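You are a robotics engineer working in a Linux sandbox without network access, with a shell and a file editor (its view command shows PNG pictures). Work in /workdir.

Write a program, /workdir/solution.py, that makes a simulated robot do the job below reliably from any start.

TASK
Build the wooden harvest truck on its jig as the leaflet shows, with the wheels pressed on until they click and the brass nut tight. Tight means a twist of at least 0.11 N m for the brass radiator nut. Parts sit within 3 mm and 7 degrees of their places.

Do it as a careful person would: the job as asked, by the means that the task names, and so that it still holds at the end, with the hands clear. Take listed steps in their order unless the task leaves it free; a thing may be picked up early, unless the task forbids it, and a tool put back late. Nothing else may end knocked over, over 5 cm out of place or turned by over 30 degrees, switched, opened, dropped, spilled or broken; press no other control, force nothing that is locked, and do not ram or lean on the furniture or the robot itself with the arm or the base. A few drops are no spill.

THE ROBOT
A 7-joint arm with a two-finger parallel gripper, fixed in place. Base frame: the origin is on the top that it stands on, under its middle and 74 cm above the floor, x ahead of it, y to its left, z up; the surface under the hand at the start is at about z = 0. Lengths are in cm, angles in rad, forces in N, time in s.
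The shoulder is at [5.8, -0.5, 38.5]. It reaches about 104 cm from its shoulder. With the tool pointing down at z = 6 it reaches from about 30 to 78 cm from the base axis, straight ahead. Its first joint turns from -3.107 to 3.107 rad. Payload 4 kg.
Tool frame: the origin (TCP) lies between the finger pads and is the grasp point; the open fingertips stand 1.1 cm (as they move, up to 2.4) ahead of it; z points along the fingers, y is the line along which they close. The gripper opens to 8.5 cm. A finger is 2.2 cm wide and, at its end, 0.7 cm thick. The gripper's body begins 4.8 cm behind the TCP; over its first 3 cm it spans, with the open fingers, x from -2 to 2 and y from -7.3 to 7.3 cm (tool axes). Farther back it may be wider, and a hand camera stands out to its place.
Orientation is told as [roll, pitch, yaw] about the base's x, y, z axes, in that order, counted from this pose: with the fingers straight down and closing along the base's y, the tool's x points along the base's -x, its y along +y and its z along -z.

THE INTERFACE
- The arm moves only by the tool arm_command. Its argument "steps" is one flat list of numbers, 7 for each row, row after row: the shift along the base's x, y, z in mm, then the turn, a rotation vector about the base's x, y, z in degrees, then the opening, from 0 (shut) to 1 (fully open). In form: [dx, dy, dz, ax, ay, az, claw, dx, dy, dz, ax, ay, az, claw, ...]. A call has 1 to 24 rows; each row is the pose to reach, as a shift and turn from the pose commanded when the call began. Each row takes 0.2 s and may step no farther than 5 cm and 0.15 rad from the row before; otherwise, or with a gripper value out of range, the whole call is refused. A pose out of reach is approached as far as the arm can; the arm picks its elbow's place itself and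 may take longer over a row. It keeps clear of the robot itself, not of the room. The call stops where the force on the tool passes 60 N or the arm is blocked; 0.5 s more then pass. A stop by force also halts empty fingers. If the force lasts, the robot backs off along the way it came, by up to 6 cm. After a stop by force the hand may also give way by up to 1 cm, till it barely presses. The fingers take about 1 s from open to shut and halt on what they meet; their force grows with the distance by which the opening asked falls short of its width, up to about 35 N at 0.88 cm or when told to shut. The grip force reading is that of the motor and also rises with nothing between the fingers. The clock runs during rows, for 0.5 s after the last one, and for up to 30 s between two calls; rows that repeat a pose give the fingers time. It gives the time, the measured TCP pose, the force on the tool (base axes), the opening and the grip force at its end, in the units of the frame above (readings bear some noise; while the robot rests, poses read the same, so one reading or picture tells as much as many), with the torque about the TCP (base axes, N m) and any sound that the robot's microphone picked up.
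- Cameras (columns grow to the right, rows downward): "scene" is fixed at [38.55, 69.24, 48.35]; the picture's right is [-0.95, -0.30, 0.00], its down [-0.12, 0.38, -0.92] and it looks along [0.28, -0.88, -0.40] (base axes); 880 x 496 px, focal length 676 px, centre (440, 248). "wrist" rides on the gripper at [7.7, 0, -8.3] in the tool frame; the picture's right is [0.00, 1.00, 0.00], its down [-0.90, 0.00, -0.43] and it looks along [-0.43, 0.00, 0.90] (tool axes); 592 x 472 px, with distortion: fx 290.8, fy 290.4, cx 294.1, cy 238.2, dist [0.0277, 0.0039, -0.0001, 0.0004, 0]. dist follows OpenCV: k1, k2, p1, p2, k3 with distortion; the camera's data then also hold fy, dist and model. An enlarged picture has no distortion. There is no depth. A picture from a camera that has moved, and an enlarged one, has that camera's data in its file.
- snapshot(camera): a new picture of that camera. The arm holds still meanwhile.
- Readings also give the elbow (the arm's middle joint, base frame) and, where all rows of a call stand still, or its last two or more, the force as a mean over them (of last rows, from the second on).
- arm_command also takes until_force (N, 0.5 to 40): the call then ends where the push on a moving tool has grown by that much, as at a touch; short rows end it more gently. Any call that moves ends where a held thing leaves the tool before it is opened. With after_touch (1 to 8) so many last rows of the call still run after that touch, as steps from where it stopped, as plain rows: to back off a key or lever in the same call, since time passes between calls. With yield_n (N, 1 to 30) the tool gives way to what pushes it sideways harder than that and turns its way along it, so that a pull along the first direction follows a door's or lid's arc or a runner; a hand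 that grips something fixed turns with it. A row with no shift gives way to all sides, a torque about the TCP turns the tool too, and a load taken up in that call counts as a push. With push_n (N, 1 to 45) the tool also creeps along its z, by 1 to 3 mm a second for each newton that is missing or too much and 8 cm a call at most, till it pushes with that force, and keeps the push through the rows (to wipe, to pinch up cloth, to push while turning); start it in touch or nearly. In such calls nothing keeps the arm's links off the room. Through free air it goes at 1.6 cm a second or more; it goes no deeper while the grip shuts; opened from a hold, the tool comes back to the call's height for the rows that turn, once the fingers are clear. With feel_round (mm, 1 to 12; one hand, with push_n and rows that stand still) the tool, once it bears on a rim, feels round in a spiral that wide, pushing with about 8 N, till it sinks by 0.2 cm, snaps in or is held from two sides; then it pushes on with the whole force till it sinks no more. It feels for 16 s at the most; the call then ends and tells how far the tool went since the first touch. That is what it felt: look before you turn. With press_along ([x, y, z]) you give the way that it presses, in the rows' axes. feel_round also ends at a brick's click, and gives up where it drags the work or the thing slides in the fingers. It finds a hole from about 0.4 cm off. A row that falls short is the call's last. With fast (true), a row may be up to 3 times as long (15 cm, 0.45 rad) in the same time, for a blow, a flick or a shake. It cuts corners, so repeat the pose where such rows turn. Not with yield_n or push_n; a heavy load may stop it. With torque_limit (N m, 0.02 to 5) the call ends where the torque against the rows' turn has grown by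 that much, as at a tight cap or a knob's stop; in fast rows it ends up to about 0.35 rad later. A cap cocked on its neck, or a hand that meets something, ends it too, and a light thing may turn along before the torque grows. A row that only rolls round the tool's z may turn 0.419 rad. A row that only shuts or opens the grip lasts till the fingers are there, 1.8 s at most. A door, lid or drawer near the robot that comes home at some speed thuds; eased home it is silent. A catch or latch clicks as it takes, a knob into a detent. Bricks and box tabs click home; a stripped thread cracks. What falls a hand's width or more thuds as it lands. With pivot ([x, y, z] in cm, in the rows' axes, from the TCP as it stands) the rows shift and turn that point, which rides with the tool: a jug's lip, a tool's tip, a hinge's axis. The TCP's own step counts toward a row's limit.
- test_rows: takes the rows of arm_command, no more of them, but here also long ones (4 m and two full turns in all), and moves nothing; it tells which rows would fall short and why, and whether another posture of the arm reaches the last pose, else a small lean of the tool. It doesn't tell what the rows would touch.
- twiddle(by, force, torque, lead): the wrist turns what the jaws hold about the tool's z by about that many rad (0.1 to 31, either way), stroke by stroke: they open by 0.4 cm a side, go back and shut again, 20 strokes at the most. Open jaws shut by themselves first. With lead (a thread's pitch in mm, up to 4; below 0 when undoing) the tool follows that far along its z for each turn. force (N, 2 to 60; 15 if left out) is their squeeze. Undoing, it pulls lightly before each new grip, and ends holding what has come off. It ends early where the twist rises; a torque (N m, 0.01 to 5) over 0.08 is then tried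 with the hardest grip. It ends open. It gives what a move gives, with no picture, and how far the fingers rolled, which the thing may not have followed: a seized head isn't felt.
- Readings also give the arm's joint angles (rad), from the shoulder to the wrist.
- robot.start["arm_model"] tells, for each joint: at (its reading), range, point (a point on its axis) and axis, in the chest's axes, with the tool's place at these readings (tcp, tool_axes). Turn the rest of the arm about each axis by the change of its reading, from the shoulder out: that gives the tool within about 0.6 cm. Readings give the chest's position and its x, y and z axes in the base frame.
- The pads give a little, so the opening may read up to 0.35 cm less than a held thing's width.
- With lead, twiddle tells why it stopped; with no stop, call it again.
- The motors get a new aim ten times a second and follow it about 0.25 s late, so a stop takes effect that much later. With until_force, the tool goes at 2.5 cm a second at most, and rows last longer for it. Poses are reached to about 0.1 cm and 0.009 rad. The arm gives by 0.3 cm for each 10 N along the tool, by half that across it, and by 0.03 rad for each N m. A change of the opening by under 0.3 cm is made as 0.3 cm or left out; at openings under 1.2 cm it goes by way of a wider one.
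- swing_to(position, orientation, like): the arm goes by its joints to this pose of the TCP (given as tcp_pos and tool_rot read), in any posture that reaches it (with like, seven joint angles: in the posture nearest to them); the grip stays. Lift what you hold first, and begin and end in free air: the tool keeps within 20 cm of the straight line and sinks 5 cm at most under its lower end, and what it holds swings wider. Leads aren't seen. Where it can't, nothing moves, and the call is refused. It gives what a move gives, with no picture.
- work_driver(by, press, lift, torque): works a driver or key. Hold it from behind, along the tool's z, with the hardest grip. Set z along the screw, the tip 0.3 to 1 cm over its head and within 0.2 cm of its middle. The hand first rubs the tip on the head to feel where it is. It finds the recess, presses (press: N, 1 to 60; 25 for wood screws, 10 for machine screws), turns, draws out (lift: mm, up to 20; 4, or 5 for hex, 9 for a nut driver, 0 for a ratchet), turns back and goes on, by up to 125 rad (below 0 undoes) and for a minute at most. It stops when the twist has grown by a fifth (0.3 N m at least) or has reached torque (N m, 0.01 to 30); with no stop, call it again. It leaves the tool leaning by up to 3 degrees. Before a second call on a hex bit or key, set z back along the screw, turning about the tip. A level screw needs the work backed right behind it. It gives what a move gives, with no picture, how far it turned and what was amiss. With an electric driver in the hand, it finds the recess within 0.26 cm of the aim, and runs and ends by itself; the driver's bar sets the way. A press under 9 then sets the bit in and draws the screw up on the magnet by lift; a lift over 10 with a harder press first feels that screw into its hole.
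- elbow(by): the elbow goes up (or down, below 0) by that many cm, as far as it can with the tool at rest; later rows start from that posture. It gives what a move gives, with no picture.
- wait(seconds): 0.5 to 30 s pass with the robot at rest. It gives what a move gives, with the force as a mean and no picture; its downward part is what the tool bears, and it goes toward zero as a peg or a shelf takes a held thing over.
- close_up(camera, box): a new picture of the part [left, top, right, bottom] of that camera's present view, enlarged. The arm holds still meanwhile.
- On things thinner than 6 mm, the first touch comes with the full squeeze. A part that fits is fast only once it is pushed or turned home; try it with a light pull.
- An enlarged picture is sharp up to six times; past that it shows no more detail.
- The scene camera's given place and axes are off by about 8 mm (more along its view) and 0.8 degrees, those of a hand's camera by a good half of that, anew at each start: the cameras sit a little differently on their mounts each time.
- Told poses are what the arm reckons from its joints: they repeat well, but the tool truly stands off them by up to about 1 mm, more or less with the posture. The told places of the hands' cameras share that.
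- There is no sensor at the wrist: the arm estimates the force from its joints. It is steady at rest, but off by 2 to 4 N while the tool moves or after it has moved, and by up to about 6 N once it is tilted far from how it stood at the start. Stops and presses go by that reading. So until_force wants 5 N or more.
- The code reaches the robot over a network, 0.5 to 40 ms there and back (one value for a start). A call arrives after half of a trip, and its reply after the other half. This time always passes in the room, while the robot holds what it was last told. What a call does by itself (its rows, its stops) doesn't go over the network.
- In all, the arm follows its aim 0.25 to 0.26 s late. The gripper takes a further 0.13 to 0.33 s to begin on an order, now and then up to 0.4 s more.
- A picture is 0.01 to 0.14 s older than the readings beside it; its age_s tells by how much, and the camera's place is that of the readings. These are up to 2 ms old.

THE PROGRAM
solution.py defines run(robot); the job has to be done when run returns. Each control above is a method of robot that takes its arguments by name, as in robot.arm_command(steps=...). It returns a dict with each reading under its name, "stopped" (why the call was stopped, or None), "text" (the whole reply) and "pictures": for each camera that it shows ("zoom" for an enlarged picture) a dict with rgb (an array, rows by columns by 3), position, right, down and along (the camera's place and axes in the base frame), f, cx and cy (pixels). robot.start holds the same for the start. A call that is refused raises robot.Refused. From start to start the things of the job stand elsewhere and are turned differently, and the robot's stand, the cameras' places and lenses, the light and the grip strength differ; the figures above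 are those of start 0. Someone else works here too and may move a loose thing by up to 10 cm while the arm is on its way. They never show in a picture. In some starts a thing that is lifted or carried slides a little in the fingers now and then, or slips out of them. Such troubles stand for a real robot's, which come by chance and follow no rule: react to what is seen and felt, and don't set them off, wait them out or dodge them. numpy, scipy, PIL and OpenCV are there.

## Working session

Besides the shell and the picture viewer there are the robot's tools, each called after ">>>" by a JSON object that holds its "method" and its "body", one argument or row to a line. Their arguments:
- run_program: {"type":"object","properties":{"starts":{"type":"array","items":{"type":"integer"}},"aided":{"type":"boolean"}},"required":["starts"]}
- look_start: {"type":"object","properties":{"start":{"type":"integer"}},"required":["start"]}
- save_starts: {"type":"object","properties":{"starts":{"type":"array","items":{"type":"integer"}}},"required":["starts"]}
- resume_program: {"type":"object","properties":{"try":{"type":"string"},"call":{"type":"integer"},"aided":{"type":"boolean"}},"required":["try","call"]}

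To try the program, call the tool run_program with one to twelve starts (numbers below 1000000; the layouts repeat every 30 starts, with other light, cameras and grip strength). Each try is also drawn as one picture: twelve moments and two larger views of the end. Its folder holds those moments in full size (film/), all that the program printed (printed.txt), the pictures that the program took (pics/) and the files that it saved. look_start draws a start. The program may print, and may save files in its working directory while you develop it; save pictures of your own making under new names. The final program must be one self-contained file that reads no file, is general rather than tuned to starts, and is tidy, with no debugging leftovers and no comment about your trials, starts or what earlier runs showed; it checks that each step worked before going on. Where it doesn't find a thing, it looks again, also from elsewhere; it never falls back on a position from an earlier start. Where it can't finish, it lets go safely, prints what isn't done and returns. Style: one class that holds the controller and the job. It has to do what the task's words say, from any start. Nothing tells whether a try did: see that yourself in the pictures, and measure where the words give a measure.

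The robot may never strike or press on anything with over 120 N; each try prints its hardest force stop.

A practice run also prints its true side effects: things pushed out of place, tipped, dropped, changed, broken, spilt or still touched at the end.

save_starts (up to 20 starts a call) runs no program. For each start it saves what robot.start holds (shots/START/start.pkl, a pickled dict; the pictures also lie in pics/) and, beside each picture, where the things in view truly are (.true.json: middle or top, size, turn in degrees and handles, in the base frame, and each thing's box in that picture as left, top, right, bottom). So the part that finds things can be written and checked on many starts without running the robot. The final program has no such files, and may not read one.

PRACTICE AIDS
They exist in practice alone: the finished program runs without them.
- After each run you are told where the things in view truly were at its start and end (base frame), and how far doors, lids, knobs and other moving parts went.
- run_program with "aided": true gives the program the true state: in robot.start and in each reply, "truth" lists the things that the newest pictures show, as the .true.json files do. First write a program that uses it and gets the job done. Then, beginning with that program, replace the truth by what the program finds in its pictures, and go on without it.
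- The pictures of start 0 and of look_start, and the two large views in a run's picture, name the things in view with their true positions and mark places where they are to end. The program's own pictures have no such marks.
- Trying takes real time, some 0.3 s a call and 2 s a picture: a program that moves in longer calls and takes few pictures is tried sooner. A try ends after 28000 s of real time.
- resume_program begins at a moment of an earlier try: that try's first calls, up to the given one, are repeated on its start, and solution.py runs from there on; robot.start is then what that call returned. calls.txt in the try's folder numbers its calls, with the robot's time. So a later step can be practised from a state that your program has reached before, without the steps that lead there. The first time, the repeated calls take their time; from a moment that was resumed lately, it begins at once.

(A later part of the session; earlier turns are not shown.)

```bash
cd /workdir && wc -l dev/src/*.py && cat dev/build.sh && cat dev/src/10_head.py dev/src/20_parts.py dev/src/30_arm.py
```

```text
  227 dev/src/10_head.py
  181 dev/src/20_parts.py
  177 dev/src/30_arm.py
  123 dev/src/40_vision.py
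  190 dev/src/45_find.py
   61 dev/src/47_survey.py
  110 dev/src/50_plan.py
  230 dev/src/60_job.py
 1299 total
#!/bin/bash
# usage: build.sh [extra dev file appended instead of the plain run()]
cd /workdir
cat dev/src/*.py > dev/full.py
if [ -n "$1" ]; then cat dev/full.py "$@" > solution.py; else cp dev/full.py solution.py; fi
"""Builds the wooden harvest truck on its jig, in the order of the leaflet.

Lengths are in cm and poses are 4 x 4 matrices. Parts are located by fitting their outlines to
pictures of the hand camera, which is first calibrated on the holes in the chassis.
"""
from heapq import heappop, heappush
from itertools import product
from types import SimpleNamespace

import cv2
import numpy as np
from scipy.ndimage import gaussian_filter
from scipy.optimize import least_squares
from scipy.spatial.transform import Rotation

inv, norm, pi = np.linalg.inv, np.linalg.norm, np.pi


# Geometry.

def frame(at=(0, 0, 0), turn=(0, 0, 0)):
    """The pose with this origin and this rotation vector."""
    pose = np.eye(4)
    pose[:3, :3] = Rotation.from_rotvec(turn).as_matrix()
    pose[:3, 3] = at
    return pose


def about(axis, angle):
    """The turn about one of the axes, or a stack of them for an array of angles."""
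    pose = np.tile(np.eye(4), np.shape(angle) + (1, 1))
    a, b = (axis + 1) % 3, (axis + 2) % 3
    pose[..., a, a] = pose[..., b, b] = np.cos(angle)
    pose[..., b, a], pose[..., a, b] = np.sin(angle), -np.sin(angle)
    return pose


def shifted(pose, shift):
    """The pose moved by a shift along the outer axes."""
    pose = np.array(pose)
    pose[..., :3, 3] += shift
    return pose


def flat(x=0.0, y=0.0, z=0.0, yaw=0.0):
    """An upright pose."""
    return shifted(about(2, yaw), (x, y, z))


def apply(pose, points):
    """The points, given in the frame of a pose (or of each pose of a stack), in the outer frame."""
    origin = pose[..., None, :3, 3] if pose.ndim > 2 else pose[:3, 3]
    return np.asarray(points, float) @ np.swapaxes(pose[..., :3, :3], -1, -2) + origin


def turn_between(a, b):
    """The rotation vector, in the outer axes, that turns pose a into pose b."""
    return Rotation.from_matrix(b[:3, :3] @ a[:3, :3].T).as_rotvec()


def heading(pose):
    return np.arctan2(pose[1, 0], pose[0, 0])


def wrapped(angle):
    return (angle + pi) % (2 * pi) - pi


def rounded(corners, radius):
    """Points whose hull is that of the corners, grown by the radius."""
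    around, up = np.meshgrid(np.arange(16) * pi / 8, np.linspace(-pi / 2, pi / 2, 9))
    ball = np.stack([np.cos(around) * np.cos(up), np.sin(around) * np.cos(up), np.sin(up)], -1)
    points = np.asarray(corners, float)[:, None] + radius * ball.reshape(-1, 3)
    return np.unique(points.reshape(-1, 3).round(6), axis=0)


def block(low, high, radius=0.0):
    """Points of a box, with rounded edges if a radius is given."""
    corners = np.array(list(product(*zip(np.add(low, radius), np.subtract(high, radius)))))
    return rounded(corners, radius) if radius else corners


def turned(profile, at=(0, 0, 0), axis=2, count=40):
    """Points of a turned piece, from (radius, height) pairs along one of the axes."""
    angle = np.arange(count) * 2 * pi / count
    rings = [np.c_[r * np.cos(angle), r * np.sin(angle), np.full(count, h)] for r, h in profile]
    return np.roll(np.concatenate(rings), axis - 2, axis=1) + at


def box(low, high):
    """A solid box, as its pose and half sizes."""
    return flat(*np.add(low, high) / 2), np.subtract(high, low) / 2


def drum(radius, half_length, at, axis=2):
    """A solid cylinder along y or z, as its pose, radius and half length."""
    return flat(*at) @ about(0, (2 - axis) * pi / 2), np.array([radius, half_length])


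def placed(pose, solids):
    return [(pose @ place, half) for place, half in solids]


def clearance(centres, radii, solids):
    """The least gap between the solids and each set of balls in a stack, up to 3 cm."""
    gap = np.full(len(centres), 3.0)
    low, high = (centres - radii[:, None]).min(1), (centres + radii[:, None]).max(1)
    for pose, half in solids:
        reach = np.abs(pose[:3, :3]) @ half[[0, -2, -1]] + 3
        near = ((low < pose[:3, 3] + reach) & (high > pose[:3, 3] - reach)).all(1)
        local = np.abs((centres[near] - pose[:3, 3]) @ pose[:3, :3])
        if len(half) == 2:
            local = np.stack([np.hypot(local[..., 0], local[..., 1]), local[..., 2]], -1)
        out = local - half
        distance = norm(np.maximum(out, 0), axis=-1) + np.minimum(out.max(-1), 0)
        gap[near] = np.minimum(gap[near], (distance - radii).min(-1))
    return gap


def hidden(eye, points, solids):
    """Which of the points lie behind one of the solids, seen from the eye."""
    covered = np.zeros(len(points), bool)
    for pose, half in solids:
        origin = (eye - pose[:3, 3]) @ pose[:3, :3]
        ways = (points - eye) @ pose[:3, :3] + 1e-9
        a, b = (half[[0, -2, -1]] - origin) / ways, (-half[[0, -2, -1]] - origin) / ways
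        enter, leave = np.minimum(a, b).max(1).clip(0), np.maximum(a, b).min(1).clip(None, 1)
        inside = enter < leave
        if len(half) == 2:
            nearest = np.clip(-ways[:, :2] @ origin[:2] / (ways[:, :2] ** 2).sum(1), enter, leave)
            inside &= norm(origin[:2] + nearest[:, None] * ways[:, :2], axis=1) < half[0]
        covered |= inside
    return covered


def grown(solids, by):
    return [(pose, half + by) for pose, half in solids]


# The robot.

UP = np.array([0.0, 0.0, 1.0])
TOOL_DOWN = np.diag([-1.0, 1.0, -1.0, 1.0])
FULL_OPENING, SPARE, RELEASE = 8.5, 1.6, 0.55
SHOULDER = np.array([6.0, 0.0, 38.5])
UPPER_ARM, FOREARM, HAND = 42.08, 31.43, 30.95
SHOULDER_OFFSET, ELBOW_OFFSET = -1.17, 1.28
JOINT_LOW = np.array([-3.05, -2.2, -3.05, 0.2, -3.05, -2.04, -3.05])
JOINT_HIGH = np.array([3.05, 2.2, 3.05, 2.53, 3.05, 2.04, 3.05])
CAMERA_TILT = 0.445
CAMERA = flat(7.7, 0, -8.3) @ about(1, -CAMERA_TILT) @ about(2, pi / 2)
SWIVELS = np.array([0, 0.3, -0.3, 0.6, -0.6, 1.0, -1.0])
STAND = [box((-10.5, -13.5, 6.5), (12.7, 21.5, 10.5)), drum(10, 3.5, (0, 0, 3.5)),
         drum(4, 40, (-5, 17.5, 50)), drum(6.5, 17, (6, 0, 27))]


def fingertip(width):
    """How far the fingertips stand ahead of the TCP at this opening."""
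    return np.sqrt(5.75 ** 2 - (width / 2 - 0.55) ** 2) - 3.3


def hand_balls(width):
    """Balls (x, y, z, radius) that fill the hand at this opening, in the tool frame."""
    tip, inner = fingertip(width), width / 2
    pad = [(x, inner + y, tip - z, 0.1) for x, y, z in product((-1, 0, 1), (0.1, 0.65), (0.1, 0.9, 1.8, 2.7, 3.65))]
    back = [(x, inner + 0.95, tip - z, 0.5) for x, z in product((-0.4, 0.4), (1.1, 2.0, 3.0))]
    swing = np.array([inner - 0.55, tip + 3.3])
    links = [(x, 1.32 + share * swing[0], -7.7 + share * swing[1], 0.65)
             for x, share in product((-1.35, 0, 1.35), (0.4, 0.7, 1.0))]
    outer = [(0, inner + 1.7, tip - 4.2, 1.1), (0, inner + 2, tip - 6.2, 1.3), (0, 5.3, -7.5, 2)]
    finger = np.array(pad + back + links + outer)
    palm = [(x, y, -6, 1.2) for x, y in product((-1, 1), (-1.2, 1.2))]
    body = [(0, 0, -10.5, 4.3), (0, 0, -15, 5.1), (0, 0, -20, 5.1), (0, 0, -25, 5.3), (0, 0, -HAND, 6.5),
            (-4.8, -1, -8.9, 2), (-4.8, 1, -8.9, 2), (-4.8, 0, -11.5, 2.4), (8.3, 0, -9.8, 2.9),
            (6.3, -3, -15.5, 3), (6.3, 0, -15.5, 3), (6.3, 3, -15.5, 3)]
    return np.concatenate([finger, finger * [1, -1, 1, 1], palm, body])


def hand_solids(width):
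    """What of the hand may block its camera's view at this opening, in the tool frame."""
    tip, inner = fingertip(width), width / 2
    link = flat(0, 1.32, -7.7) @ about(0, -np.arctan2(inner - 0.55, tip + 3.3))
    finger = [box((-1.2, inner - 0.04, tip - 3.9), (1.2, inner + 0.9, tip + 0.1)),
              box((-1.4, inner + 0.5, tip - 5), (1.4, inner + 1.7, tip - 0.2))]
    finger += placed(link, [box((-2.05, -0.55, 0), (2.05, 4, 6.4))])
    return finger + placed(about(2, pi), finger) + [box((-2.2, -3, -9), (2.2, 3, -4.5))]


def arm_frames(joints):
    """The poses of the elbow and of the tool for a stack of joint angles."""
    q = np.moveaxis(joints, -1, 0)
    upper = flat(*SHOULDER) @ about(2, q[0]) @ about(1, q[1]) @ flat(y=SHOULDER_OFFSET) @ about(2, -q[2])
    elbow = upper @ flat(0, ELBOW_OFFSET, UPPER_ARM) @ about(1, q[3])
    wrist = elbow @ flat(z=FOREARM) @ about(2, -q[4]) @ about(1, q[5]) @ about(2, -q[6])
    return elbow, wrist @ flat(z=HAND, yaw=pi)


def arm_joints(poses, swivel):
    """Joint angles for a stack of tool poses with the third joint given; NaN where out of reach."""
    x, y, z = np.moveaxis(poses[..., :3, 3] - HAND * poses[..., :3, 2] - SHOULDER, -1, 0)
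    cos, sin = np.cos(swivel), np.sin(swivel)
    a, b = 2 * UPPER_ARM * FOREARM, -2 * SHOULDER_OFFSET * FOREARM * sin
    c = (x * x + y * y + z * z - UPPER_ARM ** 2 - FOREARM ** 2 - SHOULDER_OFFSET ** 2 - ELBOW_OFFSET ** 2
         - 2 * SHOULDER_OFFSET * ELBOW_OFFSET * cos)
    with np.errstate(invalid='ignore'):
        bend = np.arctan2(b, a) + np.arccos(c / np.hypot(a, b))
        ahead = cos * FOREARM * np.sin(bend) + sin * ELBOW_OFFSET
        aside = cos * ELBOW_OFFSET - sin * FOREARM * np.sin(bend) + SHOULDER_OFFSET
        out = np.sqrt(x * x + y * y - aside * aside)
    turn = np.arctan2(y, x) - np.arctan2(aside, out)
    lean = np.arctan2(out, z) - np.arctan2(ahead, UPPER_ARM + FOREARM * np.cos(bend))
    forearm = about(2, turn) @ about(1, lean) @ about(2, -swivel) @ about(1, bend)
    wrist = np.swapaxes(forearm, -1, -2) @ poses @ about(2, pi)
    side = np.where(wrist[..., 0, 2] < -0.7 * np.abs(wrist[..., 1, 2]), -1, 1)
    return np.stack([turn, lean, np.broadcast_to(swivel, turn.shape), bend,
                     -np.arctan2(side * wrist[..., 1, 2], side * wrist[..., 0, 2]),
                     side * np.arccos(np.clip(wrist[..., 2, 2], -1, 1)),
                     -np.arctan2(side * wrist[..., 2, 1], -side * wrist[..., 2, 0])], -1)


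def strain(joints):
    """How awkward each posture of a stack is; infinite where the arm cannot take it."""
    room = np.minimum(joints - JOINT_LOW, JOINT_HIGH - joints)
    cost = np.abs(joints[..., 2]) + 4 * (np.maximum(0.35 - room, 0) ** 2).sum(-1) / 0.35
    cost += 3 * np.maximum(0.3 - np.abs(joints[..., 5]), 0)
    return np.where((room > 0.04).all(-1), cost, np.inf)


# The work. An outline is a set of points with, for a flat mark, the way that it faces. A colour is
# the range of log(red / green), log(blue / green) and log(brightness), less those of the table.

TINTS = np.float32([[1, 0, 1 / 3], [-1, -1, 1 / 3], [0, 1, 1 / 3]])
TILTS = np.radians(np.arange(-64, 65, 8))
ONCE, TWICE, ROUND = about(2, [0]), about(2, [0, pi]), about(2, np.arange(24) * pi / 12)
CUBE = np.array([frame(turn=turn) for turn in Rotation.create_group('O').as_rotvec()])
BOTH, ACROSS = (0, pi), (pi / 2, -pi / 2)


def body(points):
    return np.asarray(points, float), None


def mark(corners, facing):
    corners = np.asarray(corners, float)
    return np.concatenate(np.linspace(corners, np.roll(corners, 1, 0), 12)), np.asarray(facing, float)


def top(half_x, half_y, z, x=0.0):
    return mark([(x + a * half_x, b * half_y, z) for a, b in ((1, 1), (1, -1), (-1, -1), (-1, 1))], UP)


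def ring(radius, at, axis=2, side=1):
    return turned([(radius, 0)], at, axis), side * np.eye(3)[axis]


def holes(*places):
    return [ring(0.34, (x, 0, 0), side=-1) for x in places]


def pegs(spacing):
    return [body(turned([(0.3, -0.05), (0.3, -0.86), (0.16, -1.1)], (x, 0, 0), count=16)) for x in (spacing, -spacing)]


def grips(width, low, lead, spots=(0,), yaws=(0,), cost=0.0):
    """Tool poses, in the frame of a part, whose fingertips reach down to the height low.

    The fingers close along y, turned by each of the yaws; they bear on the spots across that line,
    about lead behind their tips, and are tilted about it in every way.
    """
    poses, costs = [], []
    for yaw, spot, tilt in product(yaws, spots, TILTS):
        tip = flat(spot - lead * np.sin(tilt), 0, low + 1.1 * abs(np.sin(tilt)))
        poses.append(about(2, yaw) @ tip @ about(1, tilt) @ TOOL_DOWN @ flat(z=-fingertip(width)))
        costs.append(cost + 0.3 * abs(spot) + abs(tilt))
    return SimpleNamespace(width=width, poses=np.array(poses), costs=np.array(costs))


def kind(name, colour, outlines, solids, symmetries=ONCE, entry=(0, 0, 0), slack=0.0, holds=()):
    """A kind of thing.

    Entry leads from its place on the truck to where it is just clear of its pins; from slack above
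    that place it slides home by itself. Spin is the axis of a round thing.
    """
    spin = turn_between(*symmetries[:2]) if len(symmetries) > 2 else np.zeros(3)
    points = outlines[0][0]
    low, high = points.min(0), points.max(0)
    whole = np.concatenate([points for points, _ in outlines])
    skin = whole[np.unique((whole @ rounded([(0, 0, 0)], 1).T).argmax(0))]
    rests = []
    for turn in (np.eye(4), *about(0, [pi / 2, -pi / 2]), *about(1, [pi / 2, -pi / 2]), about(0, pi)):
        if all((symmetries[:, :3, :3] @ turn[2, :3] @ rest[2, :3]).max() < 0.9 for rest in rests):
            rests.append(shifted(turn, -apply(turn, skin).min(0) * UP - apply(turn, (low + high) / 2) * [1, 1, 0]))
    return SimpleNamespace(rests=rests, name=name, colour=np.array(colour), outlines=outlines, solids=solids, symmetries=symmetries,
                           patches=outlines[:1], skin=skin, entry=np.array(entry, float), slack=slack, grips=holds,
                           spin=np.sign(spin.round(3)), middle=(low + high) / 2, size=high - low)


def assembly(base, members):
    """A kind of thing together with the parts, given as (kind, place), that stand on it."""
    outlines = [(apply(place, points), facing if facing is None else place[:3, :3] @ facing)
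                for member, place in members for points, facing in member.outlines]
    solids = [solid for member, place in members for solid in placed(place, member.solids)]
    return SimpleNamespace(**{**vars(base), 'outlines': base.outlines + outlines, 'solids': base.solids + solids})


TEAL = [(-0.9, -0.3), (-0.1, 0.4), (-2.2, 0.4)]
DARK = [(-0.2, 0.08), (-0.1, 0.3), (-2.6, -0.7)]
PALE = [(-0.12, 0.0), (0.055, 0.25), (-0.3, 0.6)]

WHEEL = kind(
    'wheel', DARK,
    [body(turned([(2.25, -0.8), (2.5, -0.55), (2.5, 0.55), (2.25, 0.8)], axis=1))]
    + [ring(radius, (0, 0.8 * side, 0), 1, side) for radius, side in product((1.9, 1.42, 0.5), (1, -1))],
    [drum(2.5, 0.55, (0, 0, 0), axis=1), drum(2.25, 0.8, (0, 0, 0), axis=1)],
    np.concatenate([turn @ about(1, np.arange(36) * pi / 18) for turn in TWICE]), (0, 1.5, 0), 0,
    [grips(5.0, -1.75, 1.75, (0.4, -0.4), ACROSS[:1]), grips(5.0, -0.9, 0.9, (0.4, -0.4), ACROSS[:1], cost=1.5)])
CAB = kind(
    'cab', TEAL,
    [body(rounded([(x, y, z) for y in (-2.58, 2.58) for x, z in
                   ((-2.48, 0.3), (2.48, 0.3), (2.48, 6.28), (-1.5, 6.28), (-2.48, 3.7))], 0.32)),
     mark([(2.81, -1.6, 4.4), (2.81, 1.6, 4.4), (2.81, 1.6, 5.75), (2.81, -1.6, 5.75)], (1, 0, 0)),
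     mark([(-2.72, -2.3, 4.1), (-2.72, 2.3, 4.1), (-1.93, 2.3, 6.1), (-1.93, -2.3, 6.1)], (-0.93, 0, 0.37))]
    + [mark([(x, 2.91 * side, z) for x, z in ((-2.08, 3.9), (-1.27, 5.9), (1.91, 5.9), (1.91, 3.9))], (0, side, 0))
       for side in (1, -1)] + holes(1.2, -1.2),
    [box((-2.8, -2.9, 0), (2.8, 2.9, 4.2)), box((-1.9, -2.9, 3), (2.8, 2.9, 6.6))], ONCE, (0, 0, 1.3), 0.5,
    [grips(5.8, 3.5, 1.2, (0, 1.2, -1.2), BOTH), grips(5.6, 1.2, 1.0, (1.6, -1.6), ACROSS, cost=1)])
GRILLE = kind(
    'grille', [(-0.15, 0.0), (0.08, 0.3), (-1.0, 0.3)],
    [body(block((-2.8, -0.4, 0), (2.8, 0.4, 3.2), 0.22)),
     mark([(x, 0.43, z) for x, z in ((-1.3, 0.35), (1.3, 0.35), (1.3, 2.77), (-1.3, 2.77))], (0, 1, 0))] + pegs(1.4)
    + [body(turned([(0.57, 0.4), (0.5, 0.52), (0.3, 0.63)], (x, 0, 2.1), axis=1)) for x in (2.05, -2.05)],
    [box((-2.8, -0.4, 0), (2.8, 0.4, 3.2))], ONCE, (0, 0, 1.1), 0.5,
    [grips(0.8, 0.8, 1.0, (0, 1.5, -1.5), BOTH), grips(5.6, 0.6, 1.0, (0,), ACROSS, cost=1)])
HOOD = kind(
    'hood', TEAL, [body(block((-3.2, -2.4, 0), (3.2, 2.4, 3.4), 0.72)), ring(0.34, (-1.2, 0, 3.4))] + holes(-1.2, 1.6),
    [(flat(z=1.7), np.array([2.9, 2.1, 1.4]) + bulge) for bulge in 0.3 * np.eye(3)], ONCE, (0, 0, 4.2), 0.6,
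    [grips(4.8, 0.5, 1.0, (0, 1.3, -1.3), BOTH), grips(4.8, 1.2, 0.7, (0, 1.3, -1.3), BOTH, cost=0.6),
     grips(6.4, 0.8, 0.9, (0,), ACROSS, cost=0.8)])
NUT = kind(
    'nut', [(0.0, 0.35), (-1.7, -0.5), (-1.6, 0.2)],
    [body(turned([(1.036, 0), (1.036, 1.09), (0.8, 1.57)])), ring(0.8, (0, 0, 1.57))] + holes(0),
    [drum(1.04, 0.55, (0, 0, 0.55)), drum(0.8, 0.8, (0, 0, 0.8))], ROUND, (0, 0, 0.8), 0,
    [grips(2.08, 0.14, 0.4)])
BALE = kind(
    'bale', [(0.0, 0.14), (-0.65, -0.25), (-0.55, 0.3)],
    [body(block((-4, -1.9, 0), (4, 1.9, 1.6), 0.32)), ring(0.35, (2, 0, 1.6)), ring(0.35, (-2, 0, 1.6))],
    [box((-4, -1.9, 0), (4, 1.9, 1.6))], TWICE, (0, 0, 2.9), 0.6,
    [grips(3.8, 0.14, 0.6, (0, 2.3, -2.3)), grips(8.0, 0.14, 0.6, (0,), ACROSS[:1], cost=2)])
SIDE = kind(
    'side', [(0.16, 0.42), (-0.55, -0.15), (-1.6, -0.2)],
    [body(block((-4.2, -0.19, 0), (4.2, 0.19, 2.8), 0.08)), top(4.18, 0.17, 2.77)]
    + [body(block((x - 0.35, -0.35, 0), (x + 0.35, 0.35, 2.8), 0.08)) for x in (-2.9, 0, 2.9)] + pegs(2.9),
    [box((-4.2, -0.19, 0), (4.2, 0.19, 2.8))] + [box((x - 0.35, -0.35, 0), (x + 0.35, 0.35, 2.8)) for x in (-2.9, 0, 2.9)],
    TWICE, (0, 0, 1.1), 0.55, [grips(0.7, 1.25, 0.7, (0, 2.9, -2.9))])
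TAILGATE = kind(
    'tailgate', [(-0.08, 0.0), (0.02, 0.15), (-0.1, 0.6)],
    [body(block((-2.8, -0.35, 0), (2.8, 0.35, 2.6), 0.16)), top(2.78, 0.33, 2.52)] + pegs(1.2),
    [box((-2.8, -0.35, 0), (2.8, 0.35, 2.6))], TWICE, (0, 0, 1.1), 0.55,
    [grips(0.7, 1.25, 0.6, (0, 1.5, -1.5)), grips(5.6, 0.5, 0.9, (0,), ACROSS[:1], cost=0.6)])
ORANGE, WHITE = (
    kind(name, colour,
         [body(turned([(1.75 * (1 - abs(z) ** 3.33) ** 0.3, 1.525 * (1 + z)) for z in np.sin(np.linspace(-1.5, 1.5, 19))])),
          body(turned([(0.49, 3.02), (0.22, 3.9)])), ring(0.22, (0, 0, 3.9))] + holes(0),
         [drum(1.75, 0.9, (0, 0, 1.52)), drum(1.2, 1.52, (0, 0, 1.52)), drum(0.25, 0.45, (0, 0, 3.45))], ROUND, (0, 0, 1.3), 0.7,
         [grips(3.55, 0.7, 0.8), grips(3.55, 1.2, 0.4, cost=1.5)])
    for name, colour in (('orange pumpkin', [(0.42, 1.1), (-1.1, -0.2), (-1.6, 0.1)]), ('white pumpkin', PALE)))

# The frame of the chassis lies in the middle of its deck, with x toward the tailgate.
DECK_HEIGHT, THREAD = 4.2, 0.6
PINS = [(-8.3, 4.2), (-5.5, 1.3), (-2.1, 1.3), (0.3, 1.3), (4.4, 2.9), (8.4, 2.9)]
AXLES = [(x, side) for side in (1, -1) for x in (-7.3, 6.9)]
CHASSIS = kind(
    'chassis', [(0.05, 0.2), (-0.12, 0.06), (-1.0, -0.3)],
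    [top(11.7, 3, 0)]
    + [ring(0.29, (x, side * y, 0)) for x, y in ((-10.9, 1.4), (3.5, 2.45), (9.3, 2.45), (11.15, 1.2)) for side in (1, -1)]
    + [body(turned([(0.3, 0), (0.3, height - 0.24), (0.17, height)], (x, 0, 0), count=16)) for x, height in PINS],
    [box((-11.7, -3, -4.2), (11.7, 3, 0)), box((-2.2, -3.9, -4.2), (2.2, 3.9, -0.3)),
     box((-12.7, -1.6, -4.2), (12.7, 1.6, -0.3)), box((-15, -1.6, -4.2), (15, 1.6, -3.4))]
    + [drum(0.3, height / 2, (x, 0, height / 2)) for x, height in PINS]
    + [drum(0.3, 0.9, (x, 3.9 * side, -0.7), axis=1) for x, side in AXLES])
TABLE, WALL = box((-200, -200, -10), (200, 200, -DECK_HEIGHT)), box((-200, 44, -10), (200, 60, 200))
LEAFLET = kind(
    'leaflet', PALE, [mark([(-21, -9.65, 0.2), (21, -9.65, 0.2), (21, 3.7, 26.5), (-21, 3.7, 26.5)], (0, -0.89, 0.45))],
    [box((-21, -9.65, 0), (21, 9.65, 0.3)), (flat(0, -2.9, 13.3) @ about(0, -0.47), np.array([21, 0.2, 14.9]))])

# The racks, and where the parts stand in them.
WHEEL_SLOTS = [(WHEEL, flat(0, y, 3.3)) for y in (-6, -2, 2, 6)]
PANEL_SLOTS = [(part, flat(0, y, 1.8)) for part, y in ((GRILLE, 5.7), (TAILGATE, 1.9), (SIDE, -1.9), (SIDE, -5.7))]
WHEEL_RACK = kind('wheel rack', DARK, [top(3.2, 8.2, 1.3)], [box((-3.2, -8.2, 0), (3.2, 8.2, 1.3))], TWICE)
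WHEEL_RACK.patches = [body(apply(slot, WHEEL.outlines[0][0])) for _, slot in WHEEL_SLOTS]
PANEL_RACK = kind('panel rack', [(0.06, 0.42), (-0.55, -0.07), (-1.6, 0.2)], [top(5.6, 7.5, 1.8)],
                  [box((-5.6, -7.5, 0), (5.6, 7.5, 1.8))])

# The leaflet's steps: each part, and its place in the frame of the chassis.
STEPS = [(WHEEL, flat(x, 4.1 * side, -0.7, 0 if side > 0 else pi)) for x, side in AXLES] + [
    (CAB, flat(-0.9)), (GRILLE, flat(-10.9, yaw=pi / 2)), (HOOD, flat(-7.1)), (NUT, flat(-8.3, 0, 3.4)),
    (BALE, flat(6.4)), (SIDE, flat(6.4, 2.45)), (SIDE, flat(6.4, -2.45)), (TAILGATE, flat(11.15, yaw=pi / 2)),
    (ORANGE, flat(4.4, 0, 1.6)), (WHITE, flat(8.4, 0, 1.6))]

# How far a fit may be expected to move a pose: along x, y and z, then about them.
ON_TABLE = np.array([1, 1, 0.03, 0.003, 0.003, 0.5])
GRIPPED = np.array([0.04, 0.1, 0.04, 0.006, 0.015, 0.01])
SLID = np.array([0.03, 0.1, 0.3, 0.006, 0.015, 0.01])
LEVEL = np.array([1, 1, 0.5, 0.01, 0.01, 0.1])
NEARLY = np.array([0.1, 0.1, 0.1, 0.003, 0.003, 0.01])
SEATED = np.array([0.04, 0.04, 0.2, 0.03, 0.03, 0.05])
FREE = np.array([1, 1, 1, 0.4, 0.4, 0.4])


class Setback(Exception):
    """A step did not work out as planned."""


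class Impasse(Exception):
    """The job cannot be finished."""


class Part(SimpleNamespace):
    """A thing on the table: its kind, its pose and, once it is fitted, its place on the truck."""

    __eq__ = object.__eq__
    place, lost = None, False


class TruckBuilder:
    """Controls the robot and does the job."""

    def __init__(self, robot):
        self.robot = robot
        self.now = robot.start
        self.aimed = self.tool()
        self.claw = 1.0
        self.mount_error = np.eye(4)
        self.chassis = None
        self.table_tint = np.zeros(3)
        self.screens = list(STAND)
        self.parts = []
        self.held = self.width = self.gripped = self.in_hand = self.leant = None

    # Moving the arm.

    def call(self, control, **arguments):
        try:
            self.now = getattr(self.robot, control)(**arguments)
        except self.robot.Refused as refusal:
            raise Setback(str(refusal))
        return self.now['stopped']

    def tool(self):
        pose = flat(*self.now['tcp_pos'])
        pose[:3, :3] = Rotation.from_euler('xyz', self.now['tool_rot']).as_matrix()
        return pose @ TOOL_DOWN

    def opening(self):
        return min(self.now['opening'], FULL_OPENING)

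    def feel(self, pose, step=2.0, **options):
        """Moves the tool straight toward a pose, by rows of about this step; tells what stopped it."""
        start = self.aimed
        by, turn = pose[:3, 3] - start[:3, 3], turn_between(start, pose)
        count = int(np.clip(np.ceil(max(norm(by) / step, norm(turn) / 0.1)), 1, 24))
        rows = [[*10 * by * share, *np.degrees(turn) * share, self.claw] for share in np.arange(1, count + 1) / count]
        stopped = self.call('arm_command', steps=np.ravel(rows).tolist(), **options)
        self.aimed = pose
        if stopped and "row's line" in stopped:
            self.aimed = shifted(pose, by * (self.tool() - pose)[:3, 3].dot(by) / by.dot(by))
        elif stopped or norm((self.tool() - pose)[:3, 3]) > 0.6:
            self.aimed = self.tool()
            stopped = stopped or 'the arm falls short'
        return stopped

    def move(self, pose, step=2.0, **options):
        """Moves the tool straight to a pose, through free air."""
        stopped = self.feel(pose, step, **options)
        if stopped:
            raise Setback(stopped)

    def open(self, width):
        self.claw = float(np.clip(width / FULL_OPENING, 0, 1))
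        self.feel(self.aimed)

    def obstacles(self, but=(), table=True):
        """The solids of everything whose place is known."""
        fixed = [] if self.chassis is None else placed(self.chassis, [WALL] + [TABLE] * table + CHASSIS.solids)
        return fixed + self.screens + [solid for part in self.parts if part not in (self.held, *but) and not part.lost
                                       for solid in placed(part.pose, part.kind.solids)]

    def load(self):
        """Balls that fill the hand and what it holds, in the tool frame."""
        balls = hand_balls(self.opening())
        if self.held:
            balls = np.r_[balls, np.c_[apply(self.in_hand, self.held.kind.skin), np.zeros(len(self.held.kind.skin))]]
        return balls

    def room(self, joints):
        """The gap between the room and the arm with its load, for each posture of a stack."""
        elbow, tool = arm_frames(joints)
        balls = self.load()
        centres = np.concatenate([apply(tool, balls[:, :3]), apply(elbow, np.outer([0, 10, 20], UP))], 1)
        return clearance(centres, np.r_[balls[:, 3], 6, 5.5, 5.5], self.obstacles())

    def posture(self, pose):
        """The easiest joint angles for a pose."""
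        options = arm_joints(pose[None], SWIVELS)
        cost = strain(options) + 0.05 * np.abs(options - self.now['joint angles']).sum(1)
        cost[np.isfinite(cost)] += 5 * np.maximum(1 - self.room(options[np.isfinite(cost)]), 0)
        if np.isinf(cost.min()):
            raise Setback('a pose is out of reach')
        return options[cost.argmin()]

    def way_is_clear(self, start, end):
        """Whether the joints can go straight from one posture to another."""
        ends = arm_frames(np.array([start, end]))[1][:, :3, 3]
        count = int(norm(ends[1] - ends[0]) / 1.5 + np.abs(end - start).max() / 0.1) + 3
        joints = np.linspace(start, end, count)
        path = arm_frames(joints)[1][:, :3, 3]
        if norm(path - np.linspace(*ends, count), axis=1).max() > 14 or path[:, 2].min() < ends[:, 2].min() - 3:
            return False
        gap = self.room(joints)
        leeway = [gap[k] - 0.15 + 0.2 * norm(path - path[k], axis=1) for k in (0, -1)]
        return (gap >= np.minimum(2.0, np.minimum(*leeway))).all()

    def route(self, start, end):
        """The shortest clear chain of postures from start to end, by way of raised ones."""
        stops = []
        for joints in (start, end):
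            pose = arm_frames(joints)[1]
            raised = [shifted(pose, way * far) for way in (UP, -pose[:3, 2]) for far in (4, 9, 18, 30)]
            stops += list(arm_joints(np.array(raised), joints[2]))
        for share, height in product((0.25, 0.5, 0.75), (10, 18, 36)):
            between = arm_frames(start + share * (end - start))[1]
            between[2, 3] = height
            stops.append(arm_joints(between, 0.0))
            if self.chassis is not None:
                between[:2, 3] = (between[:2, 3] + self.chassis[:2, 3]) / 2
                stops.append(arm_joints(between, 0.0))
        stops = np.array(stops)[np.isfinite(strain(np.array(stops)))]
        stops = np.r_[[start, end], stops[self.room(stops) >= 2.0]]
        places = arm_frames(stops)[1][:, :3, 3]
        queue, reached = [(0.0, [0])], set()
        while queue:
            length, chain = heappop(queue)
            last = chain[-1]
            if last in reached or (last and not self.way_is_clear(stops[chain[-2]], stops[last])):
                continue
            if last == 1:
                return stops[chain[1:]]
            reached.add(last)
            legs = 10 + norm(places - places[last], axis=1) + 6 * np.abs(stops - stops[last]).max(1)
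            for stop in set(range(len(stops))) - reached:
                heappush(queue, (length + legs[stop], chain + [stop]))
        raise Setback('there is no clear way')

    def travel(self, pose):
        """Takes the tool to a pose in free air, round everything that is known."""
        route = self.route(np.array(self.now['joint angles']), self.posture(pose))
        for stop, joints in zip([*arm_frames(route[:-1])[1], pose], route):
            self.swing(stop, joints)
        self.call('wait', seconds=0.5)

    def swing(self, pose, joints):
        """Goes by the joints to a pose and posture; a way that is refused is taken in two halves."""
        start = np.array(self.now['joint angles'])
        angles = Rotation.from_matrix((pose @ TOOL_DOWN)[:3, :3]).as_euler('xyz')
        try:
            stopped = self.call('swing_to', position=pose[:3, 3].tolist(), orientation=angles.tolist(), like=joints.tolist())
        except Setback:
            if np.abs(joints - start).max() < 0.2:
                raise
            self.swing(arm_frames((start + joints) / 2)[1], (start + joints) / 2)
            return self.swing(pose, joints)
        self.aimed = self.tool() if stopped else pose
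        if stopped:
            raise Setback(stopped)

    def above(self, pose):
        """The lowest pose over this one at which the hand and its load are in free air."""
        poses = np.array([shifted(pose, UP * height) for height in np.arange(1.5, 12, 0.75)])
        poses = poses[np.isfinite(strain(arm_joints(poses[:, None], SWIVELS)).min(1))]
        if not len(poses):
            raise Setback('a pose is out of reach')
        balls = self.load()
        gap = clearance(apply(poses, balls[:, :3]), balls[:, 3], self.obstacles())
        return poses[np.minimum(gap, 2.3).argmax()]
```

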